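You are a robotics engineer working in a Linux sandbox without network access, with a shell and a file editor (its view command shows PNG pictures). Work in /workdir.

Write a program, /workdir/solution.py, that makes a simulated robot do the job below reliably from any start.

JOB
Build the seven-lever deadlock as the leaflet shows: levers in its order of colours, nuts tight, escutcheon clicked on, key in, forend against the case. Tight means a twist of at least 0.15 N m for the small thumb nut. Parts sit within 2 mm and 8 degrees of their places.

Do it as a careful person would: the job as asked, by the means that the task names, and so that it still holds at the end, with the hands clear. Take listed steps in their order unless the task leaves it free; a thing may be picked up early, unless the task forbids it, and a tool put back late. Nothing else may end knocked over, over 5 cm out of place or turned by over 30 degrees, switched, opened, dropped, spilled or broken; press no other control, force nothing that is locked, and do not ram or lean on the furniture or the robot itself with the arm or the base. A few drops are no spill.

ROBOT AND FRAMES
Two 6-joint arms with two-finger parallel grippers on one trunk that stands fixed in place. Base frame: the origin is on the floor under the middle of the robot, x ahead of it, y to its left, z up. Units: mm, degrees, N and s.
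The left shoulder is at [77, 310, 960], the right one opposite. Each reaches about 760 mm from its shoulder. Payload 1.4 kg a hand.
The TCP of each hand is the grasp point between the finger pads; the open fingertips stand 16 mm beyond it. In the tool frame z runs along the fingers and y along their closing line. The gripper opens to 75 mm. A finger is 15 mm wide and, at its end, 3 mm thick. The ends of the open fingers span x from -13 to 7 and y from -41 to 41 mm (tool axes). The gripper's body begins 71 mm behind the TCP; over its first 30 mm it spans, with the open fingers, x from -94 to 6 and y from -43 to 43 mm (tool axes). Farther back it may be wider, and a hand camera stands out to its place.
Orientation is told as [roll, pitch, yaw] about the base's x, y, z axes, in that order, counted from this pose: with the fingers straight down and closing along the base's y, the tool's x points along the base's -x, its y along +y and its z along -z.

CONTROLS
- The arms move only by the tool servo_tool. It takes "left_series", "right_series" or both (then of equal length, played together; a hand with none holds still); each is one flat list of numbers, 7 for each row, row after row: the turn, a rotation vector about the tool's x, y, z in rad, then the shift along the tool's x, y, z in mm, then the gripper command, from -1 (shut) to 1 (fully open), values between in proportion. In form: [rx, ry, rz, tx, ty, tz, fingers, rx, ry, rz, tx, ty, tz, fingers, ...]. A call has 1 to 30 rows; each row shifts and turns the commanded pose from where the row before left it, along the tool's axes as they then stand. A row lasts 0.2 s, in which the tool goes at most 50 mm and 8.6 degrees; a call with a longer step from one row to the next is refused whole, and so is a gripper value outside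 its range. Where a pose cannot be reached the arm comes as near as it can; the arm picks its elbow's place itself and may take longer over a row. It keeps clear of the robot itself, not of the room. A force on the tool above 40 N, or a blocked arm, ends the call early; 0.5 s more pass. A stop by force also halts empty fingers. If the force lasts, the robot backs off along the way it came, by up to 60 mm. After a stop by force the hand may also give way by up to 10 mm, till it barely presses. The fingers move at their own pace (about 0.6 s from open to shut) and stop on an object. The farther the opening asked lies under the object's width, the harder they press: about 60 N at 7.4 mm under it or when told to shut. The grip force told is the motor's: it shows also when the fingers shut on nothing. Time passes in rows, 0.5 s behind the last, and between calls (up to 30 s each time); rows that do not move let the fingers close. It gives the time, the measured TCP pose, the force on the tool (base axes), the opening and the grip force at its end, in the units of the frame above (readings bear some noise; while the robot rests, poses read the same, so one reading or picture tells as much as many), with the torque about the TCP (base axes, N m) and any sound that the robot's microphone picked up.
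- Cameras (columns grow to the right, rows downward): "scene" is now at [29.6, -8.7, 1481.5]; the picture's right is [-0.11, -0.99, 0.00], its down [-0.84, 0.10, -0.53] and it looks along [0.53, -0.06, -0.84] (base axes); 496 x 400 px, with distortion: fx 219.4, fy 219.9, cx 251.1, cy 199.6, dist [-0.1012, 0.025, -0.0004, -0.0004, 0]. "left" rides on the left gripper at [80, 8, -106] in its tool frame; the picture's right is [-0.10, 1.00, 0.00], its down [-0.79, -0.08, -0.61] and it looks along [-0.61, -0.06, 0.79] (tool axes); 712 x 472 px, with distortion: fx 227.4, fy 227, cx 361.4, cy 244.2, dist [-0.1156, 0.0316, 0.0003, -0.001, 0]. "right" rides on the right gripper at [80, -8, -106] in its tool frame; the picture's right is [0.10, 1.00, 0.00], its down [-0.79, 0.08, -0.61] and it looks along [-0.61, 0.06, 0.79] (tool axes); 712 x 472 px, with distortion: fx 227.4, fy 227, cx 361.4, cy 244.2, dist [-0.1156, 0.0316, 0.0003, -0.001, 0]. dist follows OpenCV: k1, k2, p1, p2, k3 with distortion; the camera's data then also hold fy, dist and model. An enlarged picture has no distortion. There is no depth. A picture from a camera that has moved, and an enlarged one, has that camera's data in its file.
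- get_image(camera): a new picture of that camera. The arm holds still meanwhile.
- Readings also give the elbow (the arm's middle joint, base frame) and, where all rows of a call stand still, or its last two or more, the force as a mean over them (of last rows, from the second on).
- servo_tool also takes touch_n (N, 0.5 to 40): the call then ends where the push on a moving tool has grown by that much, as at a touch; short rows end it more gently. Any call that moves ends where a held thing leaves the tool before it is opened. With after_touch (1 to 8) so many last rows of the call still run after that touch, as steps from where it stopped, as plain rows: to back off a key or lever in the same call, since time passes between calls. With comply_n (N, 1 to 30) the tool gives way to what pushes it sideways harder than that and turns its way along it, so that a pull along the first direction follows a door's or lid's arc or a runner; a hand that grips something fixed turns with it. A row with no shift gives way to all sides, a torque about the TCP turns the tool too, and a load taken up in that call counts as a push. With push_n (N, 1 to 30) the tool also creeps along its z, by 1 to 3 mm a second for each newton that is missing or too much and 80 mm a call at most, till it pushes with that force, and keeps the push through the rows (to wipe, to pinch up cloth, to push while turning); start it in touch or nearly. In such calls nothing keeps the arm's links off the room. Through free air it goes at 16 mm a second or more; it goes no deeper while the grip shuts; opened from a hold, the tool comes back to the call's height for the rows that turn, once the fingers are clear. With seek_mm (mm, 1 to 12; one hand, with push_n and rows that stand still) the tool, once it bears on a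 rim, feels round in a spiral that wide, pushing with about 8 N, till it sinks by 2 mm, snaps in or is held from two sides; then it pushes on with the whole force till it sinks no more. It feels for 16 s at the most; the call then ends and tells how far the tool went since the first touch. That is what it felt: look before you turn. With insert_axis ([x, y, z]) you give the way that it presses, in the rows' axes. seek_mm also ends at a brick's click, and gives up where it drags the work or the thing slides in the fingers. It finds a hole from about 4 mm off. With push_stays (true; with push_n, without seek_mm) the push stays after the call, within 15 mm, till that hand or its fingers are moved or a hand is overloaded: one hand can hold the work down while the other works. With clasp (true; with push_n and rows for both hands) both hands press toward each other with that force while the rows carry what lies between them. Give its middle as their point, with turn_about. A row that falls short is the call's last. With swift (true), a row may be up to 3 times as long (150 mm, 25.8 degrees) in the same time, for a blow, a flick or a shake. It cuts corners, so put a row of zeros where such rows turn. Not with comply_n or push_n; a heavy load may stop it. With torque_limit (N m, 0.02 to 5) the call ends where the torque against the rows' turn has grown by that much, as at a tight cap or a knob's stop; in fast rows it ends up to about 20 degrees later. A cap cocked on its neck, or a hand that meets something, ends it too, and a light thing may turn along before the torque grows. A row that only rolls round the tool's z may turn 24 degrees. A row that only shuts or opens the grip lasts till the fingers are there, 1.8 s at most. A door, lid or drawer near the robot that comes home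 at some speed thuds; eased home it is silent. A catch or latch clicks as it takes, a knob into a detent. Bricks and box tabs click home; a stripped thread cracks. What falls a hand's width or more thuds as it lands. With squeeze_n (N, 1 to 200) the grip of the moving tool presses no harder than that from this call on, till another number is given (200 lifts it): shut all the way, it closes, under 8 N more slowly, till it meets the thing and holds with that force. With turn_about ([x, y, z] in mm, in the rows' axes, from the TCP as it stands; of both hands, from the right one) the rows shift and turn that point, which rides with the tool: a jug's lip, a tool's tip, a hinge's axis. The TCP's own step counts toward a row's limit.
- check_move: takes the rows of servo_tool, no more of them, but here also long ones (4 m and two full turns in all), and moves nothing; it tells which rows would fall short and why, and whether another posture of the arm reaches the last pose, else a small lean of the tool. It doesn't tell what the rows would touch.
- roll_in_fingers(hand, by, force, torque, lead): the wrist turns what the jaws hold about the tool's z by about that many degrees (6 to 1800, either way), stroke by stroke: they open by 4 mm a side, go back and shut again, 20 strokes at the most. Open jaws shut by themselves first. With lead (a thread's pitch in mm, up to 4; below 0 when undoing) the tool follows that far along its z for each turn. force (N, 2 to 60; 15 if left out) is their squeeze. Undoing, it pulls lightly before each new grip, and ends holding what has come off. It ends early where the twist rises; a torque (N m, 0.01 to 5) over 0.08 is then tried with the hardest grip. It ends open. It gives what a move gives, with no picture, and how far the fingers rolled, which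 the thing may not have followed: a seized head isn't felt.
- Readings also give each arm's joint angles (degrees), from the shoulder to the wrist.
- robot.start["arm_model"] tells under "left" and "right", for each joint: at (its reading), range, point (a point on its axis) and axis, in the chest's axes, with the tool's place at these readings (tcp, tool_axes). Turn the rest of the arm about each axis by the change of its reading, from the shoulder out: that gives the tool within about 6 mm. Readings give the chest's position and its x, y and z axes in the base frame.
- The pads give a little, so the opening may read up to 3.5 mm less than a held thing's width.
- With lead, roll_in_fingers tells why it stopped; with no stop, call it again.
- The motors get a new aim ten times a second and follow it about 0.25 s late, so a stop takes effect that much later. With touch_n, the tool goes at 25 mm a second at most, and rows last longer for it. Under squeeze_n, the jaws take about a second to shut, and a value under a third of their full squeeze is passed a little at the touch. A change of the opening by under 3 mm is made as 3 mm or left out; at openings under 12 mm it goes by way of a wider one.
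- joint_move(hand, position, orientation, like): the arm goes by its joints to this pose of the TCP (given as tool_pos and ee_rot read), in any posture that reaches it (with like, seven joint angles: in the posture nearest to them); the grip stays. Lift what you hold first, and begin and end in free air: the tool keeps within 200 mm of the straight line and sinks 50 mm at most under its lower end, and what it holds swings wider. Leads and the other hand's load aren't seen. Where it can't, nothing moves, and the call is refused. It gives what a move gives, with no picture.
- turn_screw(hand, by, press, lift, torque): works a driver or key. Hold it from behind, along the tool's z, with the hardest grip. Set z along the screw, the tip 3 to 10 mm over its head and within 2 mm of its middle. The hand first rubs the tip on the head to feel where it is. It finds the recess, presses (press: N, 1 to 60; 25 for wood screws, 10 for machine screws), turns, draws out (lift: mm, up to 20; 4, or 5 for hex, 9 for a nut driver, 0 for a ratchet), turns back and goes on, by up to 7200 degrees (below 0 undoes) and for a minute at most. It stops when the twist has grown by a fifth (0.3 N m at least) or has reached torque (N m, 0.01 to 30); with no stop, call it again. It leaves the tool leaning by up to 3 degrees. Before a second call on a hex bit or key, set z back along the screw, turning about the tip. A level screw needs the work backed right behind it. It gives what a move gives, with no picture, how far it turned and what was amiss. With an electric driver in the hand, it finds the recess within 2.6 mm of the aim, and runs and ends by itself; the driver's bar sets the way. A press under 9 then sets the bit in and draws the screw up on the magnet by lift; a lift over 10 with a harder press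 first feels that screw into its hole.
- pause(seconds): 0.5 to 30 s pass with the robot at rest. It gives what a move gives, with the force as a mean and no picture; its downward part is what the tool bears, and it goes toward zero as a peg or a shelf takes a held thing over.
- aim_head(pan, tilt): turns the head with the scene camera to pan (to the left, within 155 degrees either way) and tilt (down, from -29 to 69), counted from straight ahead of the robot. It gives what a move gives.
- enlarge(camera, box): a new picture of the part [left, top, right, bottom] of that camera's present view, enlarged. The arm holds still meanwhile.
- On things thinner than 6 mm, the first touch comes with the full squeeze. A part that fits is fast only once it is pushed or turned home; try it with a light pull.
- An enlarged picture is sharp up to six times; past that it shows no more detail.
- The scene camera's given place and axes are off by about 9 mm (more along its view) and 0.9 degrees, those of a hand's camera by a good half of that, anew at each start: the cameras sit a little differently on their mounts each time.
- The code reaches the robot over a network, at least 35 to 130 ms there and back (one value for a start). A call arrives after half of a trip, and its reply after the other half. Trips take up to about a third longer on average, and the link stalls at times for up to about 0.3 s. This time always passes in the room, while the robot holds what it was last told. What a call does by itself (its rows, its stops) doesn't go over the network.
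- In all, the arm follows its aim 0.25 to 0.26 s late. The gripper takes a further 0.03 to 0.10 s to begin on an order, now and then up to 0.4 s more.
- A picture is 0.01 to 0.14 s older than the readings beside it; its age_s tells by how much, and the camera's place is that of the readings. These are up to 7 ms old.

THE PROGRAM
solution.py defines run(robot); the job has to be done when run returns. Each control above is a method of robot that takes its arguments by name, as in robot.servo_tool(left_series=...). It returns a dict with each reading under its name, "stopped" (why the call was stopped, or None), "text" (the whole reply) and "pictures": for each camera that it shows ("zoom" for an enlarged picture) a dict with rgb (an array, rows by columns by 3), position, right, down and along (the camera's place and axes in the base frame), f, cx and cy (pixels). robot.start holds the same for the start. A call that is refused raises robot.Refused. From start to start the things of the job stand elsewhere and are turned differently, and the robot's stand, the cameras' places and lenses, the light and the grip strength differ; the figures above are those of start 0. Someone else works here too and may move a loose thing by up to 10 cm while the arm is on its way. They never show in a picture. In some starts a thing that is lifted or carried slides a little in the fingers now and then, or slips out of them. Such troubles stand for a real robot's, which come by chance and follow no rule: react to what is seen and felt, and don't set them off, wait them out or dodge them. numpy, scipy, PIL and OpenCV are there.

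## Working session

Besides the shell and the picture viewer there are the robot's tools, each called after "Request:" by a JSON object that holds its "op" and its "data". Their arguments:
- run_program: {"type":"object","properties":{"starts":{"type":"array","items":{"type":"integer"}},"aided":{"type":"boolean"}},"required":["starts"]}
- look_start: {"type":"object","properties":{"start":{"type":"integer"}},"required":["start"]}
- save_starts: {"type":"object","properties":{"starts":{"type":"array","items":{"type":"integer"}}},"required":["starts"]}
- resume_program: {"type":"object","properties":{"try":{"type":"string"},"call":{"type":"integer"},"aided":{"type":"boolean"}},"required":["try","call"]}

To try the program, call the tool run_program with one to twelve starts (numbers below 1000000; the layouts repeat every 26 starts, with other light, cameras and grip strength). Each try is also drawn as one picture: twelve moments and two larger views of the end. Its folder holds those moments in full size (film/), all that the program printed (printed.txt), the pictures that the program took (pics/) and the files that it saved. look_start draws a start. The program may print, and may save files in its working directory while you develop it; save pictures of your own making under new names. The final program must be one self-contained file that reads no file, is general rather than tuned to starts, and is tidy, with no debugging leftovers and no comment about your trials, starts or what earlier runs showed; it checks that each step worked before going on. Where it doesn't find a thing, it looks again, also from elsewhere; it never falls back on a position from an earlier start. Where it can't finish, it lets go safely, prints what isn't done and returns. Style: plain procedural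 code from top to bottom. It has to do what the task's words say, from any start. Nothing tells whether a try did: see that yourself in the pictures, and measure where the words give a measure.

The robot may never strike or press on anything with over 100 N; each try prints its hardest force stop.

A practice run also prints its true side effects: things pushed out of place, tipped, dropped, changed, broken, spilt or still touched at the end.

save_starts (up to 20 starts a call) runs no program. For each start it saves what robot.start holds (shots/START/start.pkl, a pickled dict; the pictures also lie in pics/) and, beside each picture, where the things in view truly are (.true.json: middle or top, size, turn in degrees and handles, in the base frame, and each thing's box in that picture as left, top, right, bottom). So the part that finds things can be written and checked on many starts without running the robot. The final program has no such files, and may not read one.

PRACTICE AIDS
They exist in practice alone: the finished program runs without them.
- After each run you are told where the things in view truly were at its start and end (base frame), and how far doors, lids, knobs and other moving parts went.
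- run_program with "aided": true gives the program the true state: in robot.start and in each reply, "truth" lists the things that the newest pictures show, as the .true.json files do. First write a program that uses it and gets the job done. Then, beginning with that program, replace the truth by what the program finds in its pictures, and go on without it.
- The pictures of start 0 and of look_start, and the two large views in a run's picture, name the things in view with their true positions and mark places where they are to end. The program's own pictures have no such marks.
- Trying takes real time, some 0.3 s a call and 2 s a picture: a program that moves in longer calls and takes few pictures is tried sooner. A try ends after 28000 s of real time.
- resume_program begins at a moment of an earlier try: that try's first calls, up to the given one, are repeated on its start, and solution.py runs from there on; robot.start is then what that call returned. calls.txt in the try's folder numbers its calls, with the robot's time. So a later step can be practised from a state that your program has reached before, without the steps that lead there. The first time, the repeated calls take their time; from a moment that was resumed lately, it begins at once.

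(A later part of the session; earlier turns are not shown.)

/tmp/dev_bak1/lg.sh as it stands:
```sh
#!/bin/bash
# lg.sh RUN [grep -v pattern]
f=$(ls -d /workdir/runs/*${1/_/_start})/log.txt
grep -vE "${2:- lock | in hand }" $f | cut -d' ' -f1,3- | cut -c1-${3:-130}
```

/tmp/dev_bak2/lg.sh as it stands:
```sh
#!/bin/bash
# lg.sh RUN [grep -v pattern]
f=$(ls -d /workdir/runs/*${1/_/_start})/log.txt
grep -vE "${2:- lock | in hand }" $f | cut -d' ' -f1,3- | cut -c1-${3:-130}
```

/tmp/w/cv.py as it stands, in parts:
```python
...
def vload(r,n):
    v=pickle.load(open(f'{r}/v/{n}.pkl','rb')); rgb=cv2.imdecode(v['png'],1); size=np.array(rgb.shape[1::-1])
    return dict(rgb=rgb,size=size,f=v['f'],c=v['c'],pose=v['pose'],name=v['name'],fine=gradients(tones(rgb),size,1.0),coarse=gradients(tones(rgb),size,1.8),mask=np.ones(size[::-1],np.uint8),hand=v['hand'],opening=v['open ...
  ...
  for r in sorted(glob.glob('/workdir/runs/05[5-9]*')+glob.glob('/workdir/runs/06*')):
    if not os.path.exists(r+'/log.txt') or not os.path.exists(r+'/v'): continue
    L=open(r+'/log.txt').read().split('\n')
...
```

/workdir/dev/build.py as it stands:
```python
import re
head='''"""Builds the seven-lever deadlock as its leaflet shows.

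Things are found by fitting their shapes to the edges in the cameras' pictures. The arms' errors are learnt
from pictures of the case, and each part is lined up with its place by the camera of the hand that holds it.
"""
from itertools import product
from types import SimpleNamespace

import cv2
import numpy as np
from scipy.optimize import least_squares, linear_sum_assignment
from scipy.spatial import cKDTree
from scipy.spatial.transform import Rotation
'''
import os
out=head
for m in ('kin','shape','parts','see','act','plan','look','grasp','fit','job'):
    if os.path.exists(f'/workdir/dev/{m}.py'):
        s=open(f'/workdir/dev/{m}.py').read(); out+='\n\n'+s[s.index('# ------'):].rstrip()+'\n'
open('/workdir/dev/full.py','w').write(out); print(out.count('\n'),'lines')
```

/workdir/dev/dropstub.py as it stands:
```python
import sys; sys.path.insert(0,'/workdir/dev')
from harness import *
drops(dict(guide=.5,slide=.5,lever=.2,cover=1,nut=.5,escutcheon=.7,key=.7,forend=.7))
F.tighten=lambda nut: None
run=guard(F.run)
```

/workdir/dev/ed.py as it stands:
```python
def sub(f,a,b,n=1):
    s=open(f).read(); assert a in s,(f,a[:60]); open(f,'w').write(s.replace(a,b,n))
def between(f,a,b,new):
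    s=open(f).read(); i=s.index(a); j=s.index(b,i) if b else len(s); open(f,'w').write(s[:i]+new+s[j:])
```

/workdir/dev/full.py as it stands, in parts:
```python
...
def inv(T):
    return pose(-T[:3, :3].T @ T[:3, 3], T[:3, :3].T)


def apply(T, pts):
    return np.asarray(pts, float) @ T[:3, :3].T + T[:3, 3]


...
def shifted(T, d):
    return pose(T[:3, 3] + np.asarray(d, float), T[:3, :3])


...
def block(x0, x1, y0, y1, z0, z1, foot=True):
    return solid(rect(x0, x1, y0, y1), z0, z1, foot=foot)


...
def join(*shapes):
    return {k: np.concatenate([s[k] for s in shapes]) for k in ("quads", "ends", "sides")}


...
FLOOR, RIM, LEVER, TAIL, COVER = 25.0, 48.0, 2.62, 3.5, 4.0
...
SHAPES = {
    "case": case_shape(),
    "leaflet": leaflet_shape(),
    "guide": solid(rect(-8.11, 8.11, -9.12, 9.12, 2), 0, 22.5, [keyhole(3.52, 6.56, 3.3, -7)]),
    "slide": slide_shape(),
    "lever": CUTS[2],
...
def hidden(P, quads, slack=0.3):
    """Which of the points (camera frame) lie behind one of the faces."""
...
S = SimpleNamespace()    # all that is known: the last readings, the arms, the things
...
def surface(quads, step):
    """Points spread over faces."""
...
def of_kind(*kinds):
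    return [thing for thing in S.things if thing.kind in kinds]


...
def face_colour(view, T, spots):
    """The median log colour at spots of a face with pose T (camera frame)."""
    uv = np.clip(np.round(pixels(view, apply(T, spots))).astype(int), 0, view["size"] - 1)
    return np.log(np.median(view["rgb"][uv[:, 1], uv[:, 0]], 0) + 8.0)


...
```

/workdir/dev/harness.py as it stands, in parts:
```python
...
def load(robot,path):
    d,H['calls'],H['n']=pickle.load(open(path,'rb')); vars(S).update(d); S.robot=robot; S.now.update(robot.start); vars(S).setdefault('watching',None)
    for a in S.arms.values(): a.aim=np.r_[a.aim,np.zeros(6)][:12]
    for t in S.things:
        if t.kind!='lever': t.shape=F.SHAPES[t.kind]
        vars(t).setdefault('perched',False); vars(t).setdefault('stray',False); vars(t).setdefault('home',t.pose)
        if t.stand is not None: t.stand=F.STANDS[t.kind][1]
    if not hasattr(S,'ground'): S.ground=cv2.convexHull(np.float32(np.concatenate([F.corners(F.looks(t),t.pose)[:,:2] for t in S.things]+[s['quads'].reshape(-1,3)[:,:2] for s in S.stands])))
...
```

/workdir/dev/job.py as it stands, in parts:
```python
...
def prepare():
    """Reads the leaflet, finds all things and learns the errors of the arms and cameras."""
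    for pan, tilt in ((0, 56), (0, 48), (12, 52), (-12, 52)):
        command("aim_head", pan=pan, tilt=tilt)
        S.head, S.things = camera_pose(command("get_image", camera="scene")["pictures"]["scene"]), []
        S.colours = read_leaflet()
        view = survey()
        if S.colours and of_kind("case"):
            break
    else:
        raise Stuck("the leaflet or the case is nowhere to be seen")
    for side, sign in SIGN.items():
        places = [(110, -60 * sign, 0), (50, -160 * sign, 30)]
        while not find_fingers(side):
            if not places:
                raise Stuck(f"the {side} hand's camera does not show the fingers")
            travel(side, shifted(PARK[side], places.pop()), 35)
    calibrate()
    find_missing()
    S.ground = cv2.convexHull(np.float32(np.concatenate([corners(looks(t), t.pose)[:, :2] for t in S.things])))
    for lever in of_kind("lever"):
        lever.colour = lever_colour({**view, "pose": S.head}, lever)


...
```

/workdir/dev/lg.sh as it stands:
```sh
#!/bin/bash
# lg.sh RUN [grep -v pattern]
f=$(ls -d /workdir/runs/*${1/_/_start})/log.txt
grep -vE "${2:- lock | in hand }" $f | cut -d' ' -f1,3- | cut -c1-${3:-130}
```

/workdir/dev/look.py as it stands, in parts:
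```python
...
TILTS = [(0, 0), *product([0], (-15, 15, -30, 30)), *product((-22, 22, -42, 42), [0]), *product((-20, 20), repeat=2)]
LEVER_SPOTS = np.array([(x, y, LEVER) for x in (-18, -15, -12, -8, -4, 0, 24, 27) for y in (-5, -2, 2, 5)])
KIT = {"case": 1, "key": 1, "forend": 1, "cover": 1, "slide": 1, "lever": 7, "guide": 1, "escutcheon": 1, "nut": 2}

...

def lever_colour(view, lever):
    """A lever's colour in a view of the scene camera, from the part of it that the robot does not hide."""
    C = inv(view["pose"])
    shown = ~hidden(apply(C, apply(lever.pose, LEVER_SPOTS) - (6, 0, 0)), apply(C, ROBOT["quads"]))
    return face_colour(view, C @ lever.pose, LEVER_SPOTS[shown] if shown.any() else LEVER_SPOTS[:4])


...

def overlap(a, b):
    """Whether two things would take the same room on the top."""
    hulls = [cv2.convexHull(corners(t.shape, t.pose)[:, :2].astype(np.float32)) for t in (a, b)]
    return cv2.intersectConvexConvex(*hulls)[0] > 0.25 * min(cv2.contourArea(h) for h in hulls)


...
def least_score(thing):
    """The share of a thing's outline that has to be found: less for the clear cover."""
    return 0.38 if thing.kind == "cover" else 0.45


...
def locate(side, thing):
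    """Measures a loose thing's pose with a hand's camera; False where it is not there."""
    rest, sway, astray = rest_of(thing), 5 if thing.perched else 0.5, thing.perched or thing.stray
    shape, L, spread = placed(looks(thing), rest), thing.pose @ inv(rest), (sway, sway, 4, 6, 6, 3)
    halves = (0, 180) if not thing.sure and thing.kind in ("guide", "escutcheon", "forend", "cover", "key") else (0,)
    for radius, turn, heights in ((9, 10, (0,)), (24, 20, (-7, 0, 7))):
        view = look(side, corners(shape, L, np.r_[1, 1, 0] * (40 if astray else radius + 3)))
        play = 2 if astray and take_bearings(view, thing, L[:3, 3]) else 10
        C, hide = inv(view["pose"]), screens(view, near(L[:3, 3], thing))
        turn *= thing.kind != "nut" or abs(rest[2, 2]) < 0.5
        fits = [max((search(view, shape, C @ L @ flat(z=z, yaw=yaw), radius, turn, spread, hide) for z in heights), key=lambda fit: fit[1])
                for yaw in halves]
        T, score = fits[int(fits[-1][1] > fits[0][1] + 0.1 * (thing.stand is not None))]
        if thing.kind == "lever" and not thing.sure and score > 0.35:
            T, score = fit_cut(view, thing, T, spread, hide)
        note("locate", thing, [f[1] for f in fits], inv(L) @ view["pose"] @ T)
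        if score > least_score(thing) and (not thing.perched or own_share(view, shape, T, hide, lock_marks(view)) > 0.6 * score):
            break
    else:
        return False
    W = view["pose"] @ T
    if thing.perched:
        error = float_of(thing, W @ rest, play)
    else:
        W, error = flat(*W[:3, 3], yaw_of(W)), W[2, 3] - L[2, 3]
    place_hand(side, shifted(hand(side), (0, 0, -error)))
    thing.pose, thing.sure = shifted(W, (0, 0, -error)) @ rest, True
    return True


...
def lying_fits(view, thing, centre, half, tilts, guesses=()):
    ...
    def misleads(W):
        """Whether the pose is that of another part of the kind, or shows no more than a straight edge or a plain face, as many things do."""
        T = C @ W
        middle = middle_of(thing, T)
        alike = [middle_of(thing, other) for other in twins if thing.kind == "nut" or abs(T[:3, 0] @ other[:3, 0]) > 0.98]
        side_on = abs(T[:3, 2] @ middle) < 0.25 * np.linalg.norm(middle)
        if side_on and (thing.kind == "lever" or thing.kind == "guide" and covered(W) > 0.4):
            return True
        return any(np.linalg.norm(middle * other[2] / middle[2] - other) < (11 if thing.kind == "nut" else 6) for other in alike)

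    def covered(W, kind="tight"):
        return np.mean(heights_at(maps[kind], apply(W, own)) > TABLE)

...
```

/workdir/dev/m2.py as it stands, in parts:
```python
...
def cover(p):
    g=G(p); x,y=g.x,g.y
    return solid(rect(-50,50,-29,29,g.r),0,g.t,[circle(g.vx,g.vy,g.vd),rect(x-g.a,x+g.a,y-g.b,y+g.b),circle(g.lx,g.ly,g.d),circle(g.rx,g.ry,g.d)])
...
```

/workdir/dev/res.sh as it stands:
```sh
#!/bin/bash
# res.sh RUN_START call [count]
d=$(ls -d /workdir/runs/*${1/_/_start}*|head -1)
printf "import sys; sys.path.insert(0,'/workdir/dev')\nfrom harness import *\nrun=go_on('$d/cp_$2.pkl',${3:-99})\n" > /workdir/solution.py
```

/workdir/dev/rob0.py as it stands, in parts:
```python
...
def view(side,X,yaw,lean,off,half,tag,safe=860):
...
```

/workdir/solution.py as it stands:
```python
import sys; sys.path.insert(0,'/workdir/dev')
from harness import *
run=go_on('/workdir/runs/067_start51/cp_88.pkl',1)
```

Request:
{"op": "resume_program", "data": {"try": "067_start46", "call": 68, "aided": true}}

```text
start 46: the program ran to its end; ended at 263 s after 43 calls; force stops 0; side effects: none; picture: runs/069_start46/film.png
truly, at the start (base frame, mm): deadlock slide middle [269.0, -291.0, 751.0], turned 107.0 degrees; key guide middle [394.0, -354.0, 751.0], turned -170.0 degrees; deadlock lever middle [300.0, 33.0, 759.0], turned 164.0 degrees; deadlock lever middle [471.0, 237.0, 759.0], turned -161.0 degrees; deadlock lever middle [337.0, 143.0, 759.0], turned 163.0 degrees; deadlock lever middle [514.0, 129.0, 759.0], turned -156.0 degrees; deadlock lever middle [282.0, -22.0, 759.0], turned 159.0 degrees; deadlock lever middle [319.0, 88.0, 759.0], turned 163.0 degrees; deadlock lever middle [493.0, 183.0, 759.0], turned -156.0 degrees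; deadlock cover middle [294.0, -148.0, 760.0], turned -127.0 degrees; deadlock key middle [555.0, -295.0, 781.0], turned -124.0 degrees; deadlock forend middle [620.0, -391.0, 763.0], turned -84.0 degrees; small thumb nut middle [441.0, -167.0, 745.0], turned -149.0 degrees; small thumb nut middle [423.0, -465.0, 745.0], turned -152.0 degrees; keyhole escutcheon middle [388.0, -205.0, 746.0], turned -99.0 degrees; cover rest middle [294.0, -148.0, 749.0], turned -127.0 degrees
truly, at the end (base frame, mm): deadlock slide middle [269.0, -291.0, 751.0], turned 107.0 degrees; key guide middle [420.0, -51.0, 776.0], turned -90.0 degrees; deadlock lever middle [300.0, 33.0, 759.0], turned 164.0 degrees; deadlock lever middle [471.0, 237.0, 759.0], turned -161.0 degrees; deadlock lever middle [337.0, 143.0, 759.0], turned 163.0 degrees; deadlock lever middle [514.0, 129.0, 759.0], turned -156.0 degrees; deadlock lever middle [282.0, -22.0, 759.0], turned 159.0 degrees; deadlock lever middle [319.0, 88.0, 759.0], turned 163.0 degrees; deadlock lever middle [493.0, 183.0, 759.0], turned -156.0 degrees; deadlock cover middle [294.0, -148.0, 760.0], turned -127.0 degrees; deadlock key middle [555.0, -295.0, 781.0], turned -124.0 degrees; deadlock forend middle [620.0, -391.0, 763.0], turned -84.0 degrees; small thumb nut middle [441.0, -167.0, 745.0], turned -149.0 degrees; small thumb nut middle [423.0, -465.0, 745.0], turned -152.0 degrees; keyhole escutcheon middle [388.0, -205.0, 746.0], turned -99.0 degrees; latch plate middle [335.0, -711.0, 760.0], turned 3.0 degrees
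```

```bash
cd /workdir/dev; ./lg.sh 69_46 'lock|peck|sink|in hand|lying|confirm|bear' 170; ./res.sh 67_111 72 1
```

```text
68 v19 CHECKPOINT lost guide real 1
73 v21 found again guide [420.5 -26.0 773.0|60.7 -53.2 78.8] True
73 v21 plan guide right [14.6 0.0 17.8|-0.0 -135.0 -0.0] 13.76 inf 30 [390.0 -151.4 741.0|-5.5 -5.5 -89.9]
76 v22 locate guide (0.89) [0.5 1.1 -0.1|-0.9 -0.4 0.1]
80 v22 at grip [-0.7 0.1 -0.4|0.2 -0.1 0.1]
81 v22 gripped 17.10 18
87 v22 set down guide [0.7 1.8 -0.7|-0.3 0.6 0.0]
88 v22 let go 0.00 0.52 3
91 v22 plan guide right [0.0 0.4 28.0|127.3 -127.3 -0.0] 0.00 0.00 34 None
93 v23 locate guide (0.84) [0.3 -0.4 -0.5|-0.2 -0.0 -2.0]
96 v23 at grip [0.7 -0.8 0.7|-0.0 0.1 0.1]
97 v23 gripped 15.30 16
105 v27 before release 0 (-0.61 0.53)
106 v27 let go -5.58 -0.00 12
110 v28 seated guide 0.86 0.86 [0.4 -0.0 -0.1|-0.1 -0.1 0.0]
110 v28 CHECKPOINT guide real 109
```

Request:
{"op": "resume_program", "data": {"try": "067_start111", "call": 72, "aided": true}}

```text
start 111: the program ran to its end; ended at 267 s after 41 calls; force stops 0; side effects: none; picture: runs/070_start111/film.png
truly, at the start (base frame, mm): deadlock slide middle [266.0, -10.0, 751.0], turned 110.0 degrees; key guide middle [240.0, -375.0, 751.0], turned 112.0 degrees; deadlock lever middle [306.0, 253.0, 759.0], turned -171.0 degrees; deadlock lever middle [414.0, 186.0, 759.0], turned -156.0 degrees; deadlock lever middle [292.0, 368.0, 759.0], turned -172.0 degrees; deadlock lever middle [466.0, 82.0, 759.0], turned -151.0 degrees; deadlock lever middle [314.0, 195.0, 759.0], turned -176.0 degrees; deadlock lever middle [299.0, 310.0, 759.0], turned -172.0 degrees; deadlock lever middle [440.0, 134.0, 759.0], turned -151.0 degrees; deadlock cover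 middle [452.0, -110.0, 760.0], turned -63.0 degrees; deadlock key middle [474.0, -254.0, 781.0], turned -98.0 degrees; deadlock forend middle [600.0, -300.0, 763.0], turned -114.0 degrees; small thumb nut middle [317.0, -330.0, 745.0], turned -15.0 degrees; small thumb nut middle [390.0, -389.0, 745.0], turned 3.0 degrees; keyhole escutcheon middle [311.0, -185.0, 746.0], turned 106.0 degrees; cover rest middle [452.0, -110.0, 749.0], turned -63.0 degrees
truly, at the end (base frame, mm): deadlock slide middle [266.0, -10.0, 751.0], turned 110.0 degrees; key guide middle [370.0, -1.0, 776.0], turned -90.0 degrees; deadlock lever middle [306.0, 253.0, 759.0], turned -171.0 degrees; deadlock lever middle [414.0, 186.0, 759.0], turned -156.0 degrees; deadlock lever middle [292.0, 368.0, 759.0], turned -172.0 degrees; deadlock lever middle [466.0, 82.0, 759.0], turned -151.0 degrees; deadlock lever middle [314.0, 195.0, 759.0], turned -176.0 degrees; deadlock lever middle [299.0, 310.0, 759.0], turned -172.0 degrees; deadlock lever middle [440.0, 134.0, 759.0], turned -151.0 degrees; deadlock cover middle [452.0, -110.0, 760.0], turned -63.0 degrees; deadlock key middle [474.0, -254.0, 781.0], turned -98.0 degrees; deadlock forend middle [600.0, -300.0, 763.0], turned -114.0 degrees; small thumb nut middle [317.0, -330.0, 745.0], turned -15.0 degrees; small thumb nut middle [390.0, -389.0, 745.0], turned 3.0 degrees; keyhole escutcheon middle [311.0, -185.0, 746.0], turned 106.0 degrees; long lever rest middle [303.0, 282.0, 749.0], turned -83.0 degrees
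```

```bash
cd /workdir/dev; ./lg.sh 70_111 'lock|peck|sink|in hand|lying|confirm|bear' 170; ./res.sh 67_51 88 1
```

```text
72 v20 CHECKPOINT lost guide real 68
76 v22 found again guide [378.2 30.8 778.0|87.2 26.9 -1.0] True
76 v22 plan guide right [-1.4 14.8 17.4|97.9 -107.3 55.4] 19.78 inf 25 [360.9 -91.9 741.9|5.1 -15.1 -164.3]
78 v23 locate guide (0.84) [0.6 0.1 -2.0|0.2 0.1 -0.2]
81 v23 at grip [-0.3 1.4 -0.6|-0.2 0.1 0.3]
82 v23 gripped 15.40 16
82 v23 way out [-6.9 -4.   0. ]
90 v23 set down guide [0.3 1.5 -0.8|-0.3 0.1 0.1]
91 v23 let go -4.73 0.20 12
94 v23 plan guide right [0.0 0.4 28.0|127.3 -127.3 -0.0] 0.00 0.00 34 None
96 v24 locate guide (0.83) [0.6 1.9 0.5|-0.1 -0.0 0.8]
98 v24 at grip [-0.6 -0.6 0.7|0.2 0.0 -0.2]
99 v24 gripped 15.40 16
107 v28 before release 0 (-0.53 0.12)
108 v28 let go -5.81 -0.00 12
112 v29 seated guide 0.87 0.87 [-0.0 -0.2 -0.5|0.0 0.0 0.1]
112 v29 CHECKPOINT guide real 177
```

Request:
{"op": "resume_program", "data": {"try": "067_start51", "call": 88, "aided": true}}

```text
start 51: the program ran to its end; ended at 611 s after 79 calls; force stops 0; side effects: none; picture: runs/071_start51/film.png
truly, at the start (base frame, mm): deadlock slide middle [269.0, -129.0, 751.0], turned 145.0 degrees; key guide middle [206.0, -359.0, 751.0], turned 95.0 degrees; deadlock lever middle [257.0, 305.0, 759.0], turned -178.0 degrees; deadlock lever middle [479.0, 345.0, 759.0], turned 159.0 degrees; deadlock lever middle [256.0, 421.0, 759.0], turned -179.0 degrees; deadlock lever middle [443.0, 235.0, 759.0], turned 164.0 degrees; deadlock lever middle [257.0, 247.0, 759.0], turned 177.0 degrees; deadlock lever middle [257.0, 363.0, 759.0], turned -179.0 degrees; deadlock lever middle [461.0, 290.0, 759.0], turned 164.0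 degrees; deadlock cover middle [398.0, -74.0, 760.0], turned -113.0 degrees; deadlock key middle [473.0, -209.0, 781.0], turned -114.0 degrees; deadlock forend middle [465.0, -314.0, 763.0], turned -71.0 degrees; small thumb nut middle [359.0, -203.0, 745.0], turned 63.0 degrees; small thumb nut middle [417.0, -394.0, 745.0], turned -62.0 degrees; keyhole escutcheon middle [270.0, -226.0, 746.0], turned 71.0 degrees; cover rest middle [398.0, -74.0, 749.0], turned -113.0 degrees
truly, at the end (base frame, mm): deadlock slide middle [269.0, -129.0, 751.0], turned 145.0 degrees; key guide middle [210.0, 99.0, 748.0], turned 96.0 degrees; deadlock lever middle [257.0, 305.0, 759.0], turned -178.0 degrees; deadlock lever middle [478.0, 346.0, 759.0], turned 159.0 degrees; deadlock lever middle [256.0, 421.0, 759.0], turned -179.0 degrees; deadlock lever middle [443.0, 235.0, 759.0], turned 164.0 degrees; deadlock lever middle [257.0, 247.0, 759.0], turned 177.0 degrees; deadlock lever middle [257.0, 363.0, 759.0], turned -179.0 degrees; deadlock lever middle [461.0, 291.0, 759.0], turned 164.0 degrees; deadlock cover middle [398.0, -74.0, 760.0], turned -113.0 degrees; deadlock key middle [473.0, -209.0, 781.0], turned -114.0 degrees; deadlock forend middle [465.0, -314.0, 763.0], turned -71.0 degrees; small thumb nut middle [359.0, -203.0, 745.0], turned 63.0 degrees; small thumb nut middle [417.0, -394.0, 745.0], turned -62.0 degrees; keyhole escutcheon middle [270.0, -226.0, 746.0], turned 71.0 degrees; long lever rest middle [257.0, 334.0, 749.0], turned -90.0 degrees
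Stopped: plan limit. Not done: rest.
```

```bash
cd /workdir/dev; ./lg.sh 71_51 'lock|peck|sink|in hand|bear' 170
```

```text
88 v22 CHECKPOINT lost guide real 93
90 v23 lying guide ()
90 v23 lying guide ((0.65 1.94 [375.6 -28.9 771.7|83.2 24.4 -79.4]) (0.61 1.77 [375.7 -29.0 771.9|85.0 25.8 -80.3]) (0.57 1.60 [374.8 -28.4 771.4|82.6 34.8 -88.3]))
93 v24 confirm guide [375.6 -28.9 771.7|83.2 24.4 -79.4] ((0.70 2.58 [374.4 -19.1 784.1|117.7 2.5 -115.1]) (0.63 1.80 [374.2 -18.9 783.9|117.3 4.3 -115.7]))
93 v24 found again guide [374.4 -19.1 786.1|117.7 2.5 -115.1] True
93 v24 plan guide left [-8.5 0.4 11.3|-69.3 69.3 -69.3] 4.05 inf 40.50 [302.9 -40.9 748.1|-80.2 61.5 80.2]
96 v25 locate guide (0.30) [0.2 -9.6 0.1|-0.4 -0.4 3.9]
97 v26 locate guide (0.40) [0.5 -14.4 0.5|0.5 -0.3 2.6]
97 v26 CHECKPOINT lost guide real 167
99 v27 lying guide ((0.57 1.54 [374.6 -55.0 765.5|23.7 115.2 111.9]) (0.56 1.42 [374.6 -54.8 766.4|22.5 115.6 110.7]) (0.53 1.38 [374.6 -54.9 765.9|24.7 115.4 112.6]))
101 v28 confirm guide [374.6 -55.0 765.5|23.7 115.2 111.9] ((0.48 1.43 [362.9 -30.5 746.3|10.5 15.8 -97.4]) (0.48 1.43 [363.1 -30.4 746.5|10.7 14.7 -96.5]))
101 v28 lying guide ((0.54 1.82 [385.7 -41.7 778.0|-65.0 98.1 -85.5]) (0.53 1.78 [385.7 -41.7 778.3|-65.8 98.5 -84.5]) (0.53 1.75 [385.7 -41.5 778.3|-67.3 97.9 -86.0]))
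103 v29 confirm guide [385.7 -41.7 778.0|-65.0 98.1 -85.5] ()
106 v30 confirm guide [412.6 25.5 788.1|58.7 -2.5 0.9] ((0.51 1.03 [409.7 -0.6 794.4|-104.6 65.2 -120.1]) (0.51 1.02 [409.5 -0.3 794.6|-105.7 67.6 -119.6]))
122 v31 lying guide ()
122 v31 lying guide ((0.61 1.88 [427.4 197.1 781.7|-112.6 -60.5 31.9]) (0.60 1.82 [427.1 196.6 782.3|-114.5 -60.2 27.5]) (0.57 1.67 [427.4 197.1 781.9|-114.7 -59.3 32.1])
125 v32 confirm guide [427.4 197.1 781.7|-112.6 -60.5 31.9] ((0.72 2.86 [398.9 202.8 763.7|-67.3 81.7 -85.0]) (0.72 2.85 [398.8 202.6 763.9|-68.6 81.2 -85.9]))
125 v32 found again guide [398.9 202.8 765.7|-67.3 81.7 -85.0] True
125 v32 plan guide left [-0.4 -8.5 11.3|-90.0 0.0 0.0] 4.52 inf 40.50 [335.6 159.7 749.1|-29.6 -110.4 110.4]
129 v33 locate guide (0.68) [-11.3 8.8 -0.3|1.6 0.9 -1.2]
129 v33 plan guide left [0.4 -8.5 11.3|0.0 127.3 127.3] 5.12 inf 34.50 [360.0 138.8 749.1|-90.0 -0.0 -0.0]
132 v34 locate guide (0.27) [8.0 5.9 0.2|-0.1 0.1 -0.8]
133 v35 locate guide (0.53) [-24.1 1.0 -6.9|0.3 0.2 1.2]
133 v35 nudge guide left [429.0 228.8 779.2|155.9 90.0 0.0] [-30.3  17.5   0. ]
135 v36 locate guide (0.50) [-1.0 -6.8 0.1|-0.4 -0.0 -0.3]
140 v36 CHECKPOINT lost guide real 395
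143 v37 lying guide ()
143 v37 lying guide ((0.58 2.10 [411.1 210.9 777.6|-45.3 97.5 -58.0]) (0.56 1.98 [411.0 210.5 777.6|-44.6 96.1 -56.8]) (0.56 1.97 [411.0 210.8 778.3|-45.9 97.4 -59.1]))
145 v38 confirm guide [411.1 210.9 777.6|-45.3 97.5 -58.0] ((0.59 1.84 [395.0 201.5 767.1|113.6 -15.0 114.4]) (0.58 1.81 [395.4 202.4 766.1|114.8 -19.4 116.9]))
145 v38 found again guide [395.0 201.5 765.1|113.6 -15.0 114.4] True
145 v38 plan guide left [8.5 -0.4 11.3|-69.3 -69.3 69.3] 4.28 inf 40.50 [368.0 188.0 748.1|35.2 -84.9 35.2]
147 v39 locate guide (0.72) [-1.7 -9.3 2.6|2.0 -0.0 1.9]
147 v39 plan guide left [8.5 -0.4 11.3|-69.3 -69.3 69.3] 4.24 inf 40.50 [368.0 188.0 748.1|35.2 -84.9 35.2]
149 v40 locate guide (0.74) [-0.1 -1.4 0.2|0.2 -0.9 0.1]
152 v40 at grip [0.2 0.3 0.3|-0.3 -0.1 0.1]
153 v40 gripped 5.10 22.50
155 v40 plan guide left [8.5 0.4 11.3|69.3 -69.3 -69.3] 4.06 inf 40.50 [360.0 168.8 748.1|-69.3 -69.3 -69.3]
158 v41 locate guide (0.39) [8.4 -9.5 -0.0|0.1 -2.0 -0.7]
159 v42 locate guide (0.48) [-15.1 -19.0 0.3|0.7 0.7 -0.7]
159 v42 plan guide left [15.5 0.0 11.4|127.3 -0.0 -127.3] 11.68 inf 36 [335.6 189.7 748.1|46.7 -80.9 46.7]
161 v43 locate guide (0.34) [9.9 10.6 0.0|1.8 -4.0 2.5]
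162 v44 locate guide (0.37) [22.0 -11.5 6.5|-1.6 0.6 0.5]
162 v44 CHECKPOINT lost guide real 504
164 v45 lying guide ()
164 v45 lying guide ((0.67 2.51 [439.6 207.4 761.9|-106.5 -73.9 48.9]) (0.64 2.35 [439.3 207.3 761.9|-114.1 -68.2 54.8]) (0.61 2.22 [439.2 207.3 761.7|-108.9 -76.1 46.6])
166 v46 confirm guide [439.6 207.4 761.9|-106.5 -73.9 48.9] ((0.65 2.10 [415.7 194.5 764.5|115.9 -17.1 115.6]) (0.63 2.09 [415.9 194.9 764.2|116.4 -19.1 116.5]))
166 v46 found again guide [415.7 194.5 762.5|115.9 -17.1 115.6] True
```

```bash
cat > /tmp/w/gc.py <<'E'
from cv import *
def lite(r,n):
    v=pickle.load(open(f'{r}/v/{n}.pkl','rb')); rgb=cv2.imdecode(v['png'],1); return {**v,'rgb':rgb,'size':np.array(rgb.shape[1::-1])}
for kind in ('guide','escutcheon','nut'):
  sh=SHAPES[kind]; own=surface(sh['quads'],3.0); mid=own.mean(0); spots=mid+0.7*(own-mid); good=[]
  for r in sorted(glob.glob('/workdir/runs/05[789]*')+glob.glob('/workdir/runs/0[67]*')):
    if not os.path.exists(r+'/log.txt') or not os.path.exists(r+'/v'): continue
    L=open(r+'/log.txt').read().split('\n'); r0=r if 'CHECKPOINT ready' in ''.join(L) else re.sub(r'/0\d\d_','/067_',r)
    try:
        L0=open(r0+'/log.txt').read().split('\n'); D=pickle.load(open(f"{r0}/cp_{[l for l in L0 if 'CHECKPOINT ready' in l][0].split()[0]}.pkl",'rb'))[0]
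    except Exception: continue
    vars(S).update(D); t=of_kind(kind)[0]; v=lite(r0,3)
    if v['size'][0]<1000: continue
    c0=face_colour(v,inv(S.head)@t.pose,spots); row=[]
    for l in L:
        if f'locate {kind}' in l or f'confirm {kind}' in l:
            try: v=lite(r,l.split()[2][1:])
            except Exception: continue
            f=[f for f in v['fits'] if f[0]==len(sh['ends'])]
            if not f: continue
            c=face_colour(v,f[0][1],(spots-mid)*(1,1,.6)+(0,0,9 if kind=='guide' else 6)); d=c-c0
            row.append((round(f[0][2],2),round(((d-d.mean())**2).sum(),3),round(d.mean(),2)))
    if len(row)<=2+(kind=='nut'): good+=row
    elif kind=='guide': print(r[-12:],np.exp(c0).round(),' '.join(f'{a}/{b}/{c}' for a,b,c in row[:14]))
  g=np.array(good); print(kind,len(g),[np.percentile(g[:,k],[0,5,50,95,100]).round(3).tolist() for k in range(3)])
E
cd /tmp/w; python3 gc.py
```

```text
/062_start94 [119. 124. 113.] 0.81/0.0/-0.07 0.9/0.001/-0.32 0.93/0.001/-0.24 0.89/0.002/-0.5 0.92/0.001/-0.49
067_start111 [118. 115. 103.] 0.94/0.001/0.51 0.88/0.001/0.57 0.87/0.0/0.34 0.78/0.001/0.23 0.86/0.0/0.32 0.85/0.0/0.47 0.86/0.0/0.09 0.83/0.0/0.4 0.7/0.0/-0.08 0.72/0.001/-0.1 0.7/0.0/-0.15 0.72/0.0/-0.07
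067_start112 [106. 109.  99.] 0.92/0.001/0.38 0.93/0.001/0.35 0.91/0.001/0.45
067_start114 [118. 116.  96.] 0.92/0.004/-0.31 0.89/0.009/0.0 0.91/0.004/-0.37
067_start115 [110. 106.  90.] 0.88/0.004/-0.2 0.9/0.004/0.46 0.82/0.003/-0.23 0.91/0.005/0.49
067_start116 [191. 191. 179.] 0.91/0.0/-0.48 0.58/0.441/-0.6 0.65/0.465/-0.67 0.53/0.41/-0.67 0.58/0.004/-0.43 0.91/0.0/0.03 0.86/0.002/-0.19 0.86/0.003/-0.43
067_start117 [127. 131. 117.] 0.87/0.001/-0.08 0.57/0.005/-0.59 0.57/0.006/-0.8 0.66/0.417/-1.26 0.6/0.011/-1.7 0.55/0.311/0.23 0.78/0.481/-0.29 0.52/0.355/0.09 0.13/0.35/-0.16 0.13/0.029/-0.33 0.56/0.006/-0.01 0.56/0.0/-0.08 0.51/0.031/-0.29 0.57/0.009/0.01
/067_start46 [155. 155. 137.] 0.89/0.002/-0.43 0.65/0.001/0.1 0.64/0.001/0.14 0.63/0.001/0.08 0.78/0.001/0.1 0.64/0.002/0.15 0.63/0.001/0.1
/067_start47 [ 94. 100.  89.] 0.95/0.001/-0.13 0.66/0.002/0.49 0.42/0.008/0.04 0.75/0.007/0.02 0.96/0.002/0.58 0.89/0.003/0.53
/067_start50 [170. 164. 149.] 0.89/0.004/-0.72 0.89/0.0/-0.02 0.84/0.01/-0.94 0.91/0.001/-0.28
/067_start51 [159. 158. 146.] 0.89/0.001/0.11 0.85/0.001/0.05 0.93/0.001/-0.15 0.63/0.015/-0.89 0.32/0.072/-0.88 0.37/0.07/-0.97 0.6/0.038/-0.79 0.58/0.06/-0.92 0.61/0.066/-0.78 0.56/0.052/-0.91 0.63/0.353/-0.66 0.46/0.275/-0.74 0.23/0.39/-0.74 0.25/0.394/-0.77
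/069_start46 [155. 155. 137.] 0.65/0.001/0.25 0.89/0.001/0.35 0.84/0.003/0.24
070_start111 [118. 115. 103.] 0.88/0.0/0.4 0.84/0.0/0.41 0.83/0.001/0.25
/071_start51 [159. 158. 146.] 0.71/0.02/-0.79 0.3/0.005/-1.11 0.4/0.002/-1.02 0.58/0.027/-1.45 0.45/0.051/-0.82 0.61/0.038/-0.65 0.73/0.095/-0.57 0.68/0.141/-0.72 0.27/0.016/-0.78 0.53/0.575/-0.98 0.5/0.477/-0.91 0.64/0.143/-0.7 0.72/0.133/-0.43 0.74/0.131/-0.39
guide 58 [[0.81, 0.838, 0.91, 0.95, 0.95], [0.0, 0.0, 0.002, 0.011, 0.031], [-1.23, -0.914, -0.105, 0.674, 1.25]]
escutcheon 57 [[0.55, 0.63, 0.7, 0.78, 0.79], [0.0, 0.0, 0.001, 0.007, 0.495], [-0.84, -0.538, -0.19, 0.066, 0.15]]
nut 92 [[0.51, 0.536, 0.665, 0.775, 0.93], [0.0, 0.0, 0.002, 0.022, 0.558], [-0.68, -0.63, -0.24, 0.47, 0.93]]
```

```bash
cd /workdir/dev; cat > e.py <<'E'
from ed import *
sub('look.py','''LEVER_SPOTS = np.array([(x, y, LEVER) for x in (-18, -15, -12, -8, -4, 0, 24, 27) for y in (-5, -2, 2, 5)])
''','''# Where a part's colour is read.
SPOTS = {"lever": np.array([(x, y, LEVER) for x in (-18, -15, -12, -8, -4, 0, 24, 27) for y in (-5, -2, 2, 5)]),
         "guide": np.mgrid[-5:6:5, -6:7:6, 4:19:7].reshape(3, -1).T}
''')
between('look.py','def lever_colour','def overlap','''def part_colour(view, thing):
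    """A part's colour in a view of the scene camera, from what the robot does not hide of it."""
    C, spots = inv(view["pose"]), SPOTS[thing.kind]
    shown = ~hidden(apply(C, apply(thing.pose, spots) - (6, 0, 0)), apply(C, ROBOT["quads"]))
    return face_colour(view, C @ thing.pose, spots[shown] if shown.any() else spots[:4])


def colour_gaps(some, others, light_weight=0.2):
    d = np.array(some)[:, None] - np.array(others)
    light = d.mean(2, keepdims=True)
    return ((d - light) ** 2).sum(2) + light_weight * light[..., 0] ** 2


''')
sub('look.py','''        """Whether the pose is that of another part of the kind, or shows no more than a straight edge or a plain face, as many things do."""''','''        """Whether the pose is that of another part of the kind, or of any straight edge or block."""''')
sub('look.py','''        if side_on and (thing.kind == "lever" or thing.kind == "guide" and covered(W) > 0.4):
            return True
''','''        if thing.kind == "guide" and covered(W, "wide") > 0.4:
            return side_on or colour_gaps([face_colour(view, T, SPOTS["guide"])], [thing.colour], 0)[0, 0] > 0.02
        if thing.kind == "lever" and side_on:
            return True
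''')
sub('look.py','''less for the clear cover."""
    return 0.38 if thing.kind == "cover" else 0.45''','''less for the clear cover, more for the plain guide."""
    return {"cover": 0.38, "guide": 0.5}.get(thing.kind, 0.45)''')
sub('fit.py','LEVER_SPOTS','SPOTS["lever"]')
sub('job.py','''    for lever in of_kind("lever"):
        lever.colour = lever_colour({**view, "pose": S.head}, lever)''','''    for thing in of_kind(*SPOTS):
        thing.colour = part_colour({**view, "pose": S.head}, thing)''')
sub('look.py','''    thing.pose, thing.sure = shifted(W, (0, 0, -error)) @ rest, True
''','''    thing.pose, thing.sure = shifted(W, (0, 0, -error)) @ rest, True
''')
E
grep -n 'find_missing\|\.colour' *.py | grep -v '^full\|^final\|^safe\|^old\|^e\.py' | head -20
```

```text
fit.py:184:    own, other = colour_gaps([face_colour(view, seat, LEVER_SPOTS)], [lever.colour, before.colour])[0]
job.py:27:        S.colours = read_leaflet()
job.py:29:        if S.colours and of_kind("case"):
job.py:40:    find_missing()
job.py:43:        lever.colour = lever_colour({**view, "pose": S.head}, lever)
job.py:49:    order = linear_sum_assignment(colour_gaps(S.colours, [lever.colour for lever in levers]))[1]
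look.py:397:def find_missing():
p2.py:14:    S.colours=np.zeros((7,3)); return F.build_order()
s3.py:12:    c,_,T,s=read_leaflet(); G=colour_gaps(c,[t.colour for t in of_kind('lever')]); i,j=linear_sum_assignment(G); print('   ',round(s,2),G[i,j],of_kind('leaflet')[0].pose[:3,3])
```

```bash
cd /workdir/dev; cat > e.py <<'E'
from ed import *
sub('look.py','''LEVER_SPOTS = np.array([(x, y, LEVER) for x in (-18, -15, -12, -8, -4, 0, 24, 27) for y in (-5, -2, 2, 5)])
''','''# Where the colour of a lever and of the guide is read.
LEVER_SPOTS = np.array([(x, y, LEVER) for x in (-18, -15, -12, -8, -4, 0, 24, 27) for y in (-5, -2, 2, 5)])
GUIDE_SPOTS = np.mgrid[-5:6:5, -6:7:6, 4:19:7].reshape(3, -1).T
''')
between('look.py','def colour_gaps','def overlap','''def colour_gaps(some, others, light_weight=0.2):
    d = np.array(some)[:, None] - np.array(others)
    light = d.mean(2, keepdims=True)
    return ((d - light) ** 2).sum(2) + light_weight * light[..., 0] ** 2


''')
sub('look.py','''        """Whether the pose is that of another part of the kind, or shows no more than a straight edge or a plain face, as many things do."""''','''        """Whether the pose is that of another part of the kind, or fits any straight edge or block."""''')
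sub('look.py','''        if side_on and (thing.kind == "lever" or thing.kind == "guide" and covered(W) > 0.4):
            return True
''','''        if thing.kind == "guide" and thing.sure and covered(W, "wide") > 0.4:
            return side_on or colour_gaps([face_colour(view, T, GUIDE_SPOTS)], [thing.colour], 0)[0, 0] > 0.02
        if thing.kind == "lever" and side_on:
            return True
''')
sub('look.py','''less for the clear cover."""
    return 0.38 if thing.kind == "cover" else 0.45''','''less for the clear cover, more for the plain guide."""
    return {"cover": 0.38, "guide": 0.5}.get(thing.kind, 0.45)''')
sub('look.py','''    W = view["pose"] @ T
    if thing.perched:
        error''','''    if thing.kind == "guide" and not thing.sure:
        thing.colour = face_colour(view, T @ rest, GUIDE_SPOTS)
    W = view["pose"] @ T
    if thing.perched:
        error''')
sub('harness.py',"vars(t).setdefault('stray',False);","vars(t).setdefault('stray',False); vars(t).setdefault('colour',np.log([159.,158,146]));")
E
python3 e.py; python3 build.py
```

```text
2501 lines
```

Request:
{"op": "resume_program", "data": {"try": "067_start51", "call": 88, "aided": true}}

```text
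start 51: the program ran to its end; ended at 568 s after 99 calls; force stops 0; side effects: none; picture: runs/072_start51/film.png
truly, at the start (base frame, mm): deadlock slide middle [269.0, -129.0, 751.0], turned 145.0 degrees; key guide middle [206.0, -359.0, 751.0], turned 95.0 degrees; deadlock lever middle [257.0, 305.0, 759.0], turned -178.0 degrees; deadlock lever middle [479.0, 345.0, 759.0], turned 159.0 degrees; deadlock lever middle [256.0, 421.0, 759.0], turned -179.0 degrees; deadlock lever middle [443.0, 235.0, 759.0], turned 164.0 degrees; deadlock lever middle [257.0, 247.0, 759.0], turned 177.0 degrees; deadlock lever middle [257.0, 363.0, 759.0], turned -179.0 degrees; deadlock lever middle [461.0, 290.0, 759.0], turned 164.0 degrees; deadlock cover middle [398.0, -74.0, 760.0], turned -113.0 degrees; deadlock key middle [473.0, -209.0, 781.0], turned -114.0 degrees; deadlock forend middle [465.0, -314.0, 763.0], turned -71.0 degrees; small thumb nut middle [359.0, -203.0, 745.0], turned 63.0 degrees; small thumb nut middle [417.0, -394.0, 745.0], turned -62.0 degrees; keyhole escutcheon middle [270.0, -226.0, 746.0], turned 71.0 degrees; cover rest middle [398.0, -74.0, 749.0], turned -113.0 degrees
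truly, at the end (base frame, mm): deadlock slide middle [269.0, -129.0, 751.0], turned 145.0 degrees; key guide middle [370.0, 49.0, 776.0], turned 90.0 degrees; deadlock lever middle [257.0, 305.0, 759.0], turned -178.0 degrees; deadlock lever middle [479.0, 345.0, 759.0], turned 159.0 degrees; deadlock lever middle [256.0, 421.0, 759.0], turned -179.0 degrees; deadlock lever middle [443.0, 235.0, 759.0], turned 164.0 degrees; deadlock lever middle [257.0, 247.0, 759.0], turned 177.0 degrees; deadlock lever middle [257.0, 363.0, 759.0], turned -179.0 degrees; deadlock lever middle [461.0, 290.0, 759.0], turned 164.0 degrees; deadlock cover middle [392.0, -62.0, 760.0], turned -98.0 degrees; deadlock key middle [473.0, -209.0, 781.0], turned -114.0 degrees; deadlock forend middle [465.0, -314.0, 763.0], turned -71.0 degrees; small thumb nut middle [359.0, -203.0, 745.0], turned 63.0 degrees; small thumb nut middle [417.0, -394.0, 745.0], turned -62.0 degrees; keyhole escutcheon middle [270.0, -226.0, 746.0], turned 71.0 degrees; long lever rest middle [257.0, 334.0, 749.0], turned -90.0 degrees
```

```bash
cd /workdir/dev; ./lg.sh 72_51 'lock|peck|sink|in hand|bear' 130; ./res.sh 67_48 352 1
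```

```text
88 v22 CHECKPOINT lost guide real 1
90 v23 lying guide ()
90 v23 lying guide ((0.55 1.81 [390.5 -35.5 773.7|91.7 21.3 -59.2]) (0.53 1.74 [390.2 -34.9 775.1|96.1 26.5 -60.4]) (0.53 1.55 [38
93 v24 confirm guide [390.5 -35.5 773.7|91.7 21.3 -59.2] ()
109 v25 lying guide ()
109 v25 lying guide ()
111 v26 lying guide ()
111 v26 lying guide ()
114 v27 lying guide ()
114 v27 lying guide ()
117 v28 lying guide ((0.97 3.78 [213.5 94.6 748.3|-11.6 -89.5 -11.6]) (0.97 3.78 [213.5 94.6 748.3|-11.6 -89.5 -11.6]) (0.96 3.78 
120 v29 confirm guide [213.5 94.6 748.3|-11.6 -89.5 -11.6] ((0.88 4.24 [212.3 87.4 752.3|-11.5 -89.2 -11.5]) (0.86 4.17 [211.5 88.
120 v29 found again guide [212.2 87.4 748.1|-11.5 -89.5 -11.5] False
120 v29 plan guide left [8.4 1.2 5.5|11.0 -57.8 -6.1] 8.18 inf 36 [294.4 140.3 748.1|-90.7 -52.4 -90.7]
123 v30 locate guide (0.96) [-4.1 6.8 1.9|0.0 0.0 -0.2]
123 v30 plan guide left [8.2 1.2 5.2|11.0 -55.8 -5.9] 5.40 inf 36 [294.4 140.3 748.1|-90.7 -52.4 -90.7]
125 v31 locate guide (0.95) [1.1 1.4 2.0|0.0 0.0 0.3]
125 v31 plan guide left [15.4 0.0 5.4|0.0 -58.0 0.0] 14.82 inf 36 [302.9 160.9 748.1|58.1 -75.7 58.1]
127 v32 locate guide (0.96) [-1.1 -1.0 2.1|-0.0 0.0 -0.3]
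127 v32 plan guide right [15.2 0.0 5.1|0.0 -56.0 0.0] 11.00 inf 36 [302.9 -70.9 748.1|-58.1 -75.7 -58.1]
130 v33 locate guide (0.97) [1.0 -1.2 1.2|0.0 -0.0 0.0]
132 v33 at grip [-0.6 0.3 0.0|-0.4 0.1 -0.1]
133 v33 gripped 17.50 18
140 v33 set down guide [-0.2 1.7 4.4|-0.1 1.3 -0.3]
141 v33 let go 0.00 0.78 3
144 v33 plan guide right [8.4 0.0 16.6|157.4 -0.0 -87.3] 2.82 inf 36 [299.7 -30.9 740.7|-4.6 -3.5 -104.9]
147 v34 locate guide (0.93) [2.0 3.7 2.3|0.0 0.0 0.2]
152 v34 at grip [0.8 -0.4 -2.1|0.1 0.1 0.0]
153 v34 gripped 17.50 18
161 v34 set down guide [-3.1 -2.2 2.2|0.2 -0.9 -0.2]
162 v34 let go -4.58 0.51 12
165 v34 plan guide right [-0.4 0.0 28.0|180.0 -0.0 0.0] 0.00 0.00 36 None
167 v35 locate guide (0.87) [0.4 0.7 0.3|-0.0 0.0 0.3]
172 v35 at grip [-0.4 0.2 -0.4|0.1 -0.1 0.3]
173 v35 gripped 17.50 18
181 v39 before release 0 (-0.63 0.72)
182 v39 let go -3.79 -0.10 12
186 v40 seated guide 0.91 0.91 [-0.2 -0.4 0.0|-0.4 -0.0 0.4]
186 v40 CHECKPOINT guide real 348
```

Request:
{"op": "resume_program", "data": {"try": "067_start48", "call": 352, "aided": true}}

```text
start 48: the program ran to its end; ended at 995 s after 75 calls; force stops 0; side effects: none; picture: runs/073_start48/film.png
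truly, at the start (base frame, mm): deadlock slide middle [484.0, -106.0, 751.0], turned -137.0 degrees; key guide middle [284.0, -146.0, 751.0], turned -156.0 degrees; deadlock lever middle [235.0, 71.0, 759.0], turned -166.0 degrees; deadlock lever middle [415.0, 200.0, 759.0], turned 167.0 degrees; deadlock lever middle [211.0, 185.0, 759.0], turned -167.0 degrees; deadlock lever middle [395.0, 86.0, 759.0], turned 172.0 degrees; deadlock lever middle [247.0, 14.0, 759.0], turned -171.0 degrees; deadlock lever middle [223.0, 128.0, 759.0], turned -167.0 degrees; deadlock lever middle [405.0, 143.0, 759.0], turned 172.0 degrees; deadlock cover middle [253.0, -237.0, 760.0], turned -125.0 degrees; deadlock key middle [510.0, -285.0, 781.0], turned -80.0 degrees; deadlock forend middle [475.0, -414.0, 763.0], turned -95.0 degrees; small thumb nut middle [419.0, -264.0, 745.0], turned -110.0 degrees; small thumb nut middle [379.0, -452.0, 745.0], turned -155.0 degrees; keyhole escutcheon middle [439.0, -341.0, 746.0], turned 125.0 degrees; cover rest middle [253.0, -237.0, 749.0], turned -125.0 degrees
truly, at the end (base frame, mm): deadlock slide middle [395.0, -69.0, 776.0], turned -90.0 degrees; key guide middle [370.0, -51.0, 776.0], turned -90.0 degrees; deadlock lever middle [395.0, -46.0, 770.0], turned -90.0 degrees; deadlock lever middle [395.0, -46.0, 783.0], turned -90.0 degrees; deadlock lever middle [395.0, -46.0, 775.0], turned -90.0 degrees; deadlock lever middle [395.0, -46.0, 786.0], turned -90.0 degrees; deadlock lever middle [395.0, -46.0, 780.0], turned -91.0 degrees; deadlock lever middle [395.0, -46.0, 773.0], turned -90.0 degrees; deadlock lever middle [395.0, -46.0, 778.0], turned -90.0 degrees; deadlock cover middle [385.0, -55.0, 790.0], turned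 -90.0 degrees; deadlock key middle [510.0, -285.0, 781.0], turned -80.0 degrees; deadlock forend middle [475.0, -414.0, 763.0], turned -95.0 degrees; small thumb nut middle [419.0, -264.0, 745.0], turned -110.0 degrees; small thumb nut middle [379.0, -452.0, 745.0], turned -155.0 degrees; keyhole escutcheon middle [439.0, -341.0, 746.0], turned 125.0 degrees; forend stand middle [475.0, -414.0, 747.0], turned -95.0 degrees
```

```bash
cd /workdir/dev; ./lg.sh 73_48 'lock|peck|sink|in hand|bear' 130
```

```text
352 v98 CHECKPOINT lost cover real 642
354 v99 lying cover ((0.42 2.19 [245.7 -249.5 754.4|-6.4 -5.7 -124.0]) (0.41 2.11 [248.2 -249.4 761.9|-9.5 -12.4 -122.6]))
354 v99 lying cover ((0.42 2.19 [245.7 -249.5 754.4|-6.4 -5.7 -124.0]) (0.41 2.11 [248.2 -249.4 761.9|-9.5 -12.4 -122.6]))
357 v100 confirm cover [245.7 -249.5 754.4|-6.4 -5.7 -124.0] ()
373 v101 lying cover ((0.53 4.31 [372.4 -197.8 747.2|114.9 138.3 0.2]) (0.53 4.31 [372.4 -197.8 747.2|114.9 138.3 0.2]) (0.48 3.16
375 v102 confirm cover [372.4 -197.8 747.2|114.9 138.3 0.2] ((0.60 4.80 [377.1 -194.3 750.0|-114.5 -138.5 -0.6]) (0.59 4.79 [377.1
375 v102 found again cover [377.1 -194.3 744.0|114.7 138.8 0.0] False
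375 v102 plan cover right [-30.4 0.0 -12.4|-54.1 0.0 -171.7] 1.09 inf 75 [329.0 -331.7 788.5|-39.6 68.5 50.6]
378 v103 locate cover (0.62) [-3.6 2.6 -0.7|0.2 0.1 -0.3]
381 v103 at grip [0.3 -0.6 0.3|-0.1 -0.1 0.1]
382 v103 gripped 57.10 58
391 v103 set down cover [-0.8 0.9 -0.2|0.0 0.5 0.7]
392 v103 let go -27.68 0.92 12
395 v103 CHECKPOINT lost cover real 740
398 v104 lying cover ((0.70 6.11 [312.8 -374.4 748.5|-0.1 0.3 61.2]) (0.70 6.11 [312.8 -374.4 748.5|-0.1 0.3 61.2]) (0.56 4.25 [31
401 v105 confirm cover [312.8 -374.4 748.5|-0.1 0.3 61.2] ((0.63 5.29 [310.4 -371.3 739.4|0.2 -0.2 61.0]) (0.63 5.29 [310.4 -371.3
401 v105 found again cover [310.4 -371.3 740.0|0.0 0.0 61.0] False
401 v105 plan cover right [-0.4 0.0 16.4|180.0 -0.0 0.0] 0.00 0.00 75 None
403 v106 locate cover (0.63) [1.0 -0.3 -1.2|0.2 -0.0 0.3]
409 v106 at grip [0.5 0.0 0.4|0.0 0.0 -0.2]
410 v106 gripped 57.10 58
421 v110 before release 0 (0.04 0.28)
422 v110 let go -18.80 0.20 12
426 v111 seated cover 0.59 0.59 [-0.2 -0.6 -0.8|-0.3 0.8 -0.2]
426 v111 CHECKPOINT cover real 807
```

```bash
cd /workdir/dev; cp dropstub.py ../solution.py; df -h /workdir | tail -1
```

```text
/dev/vda        252G   14G   68G  18% /
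```

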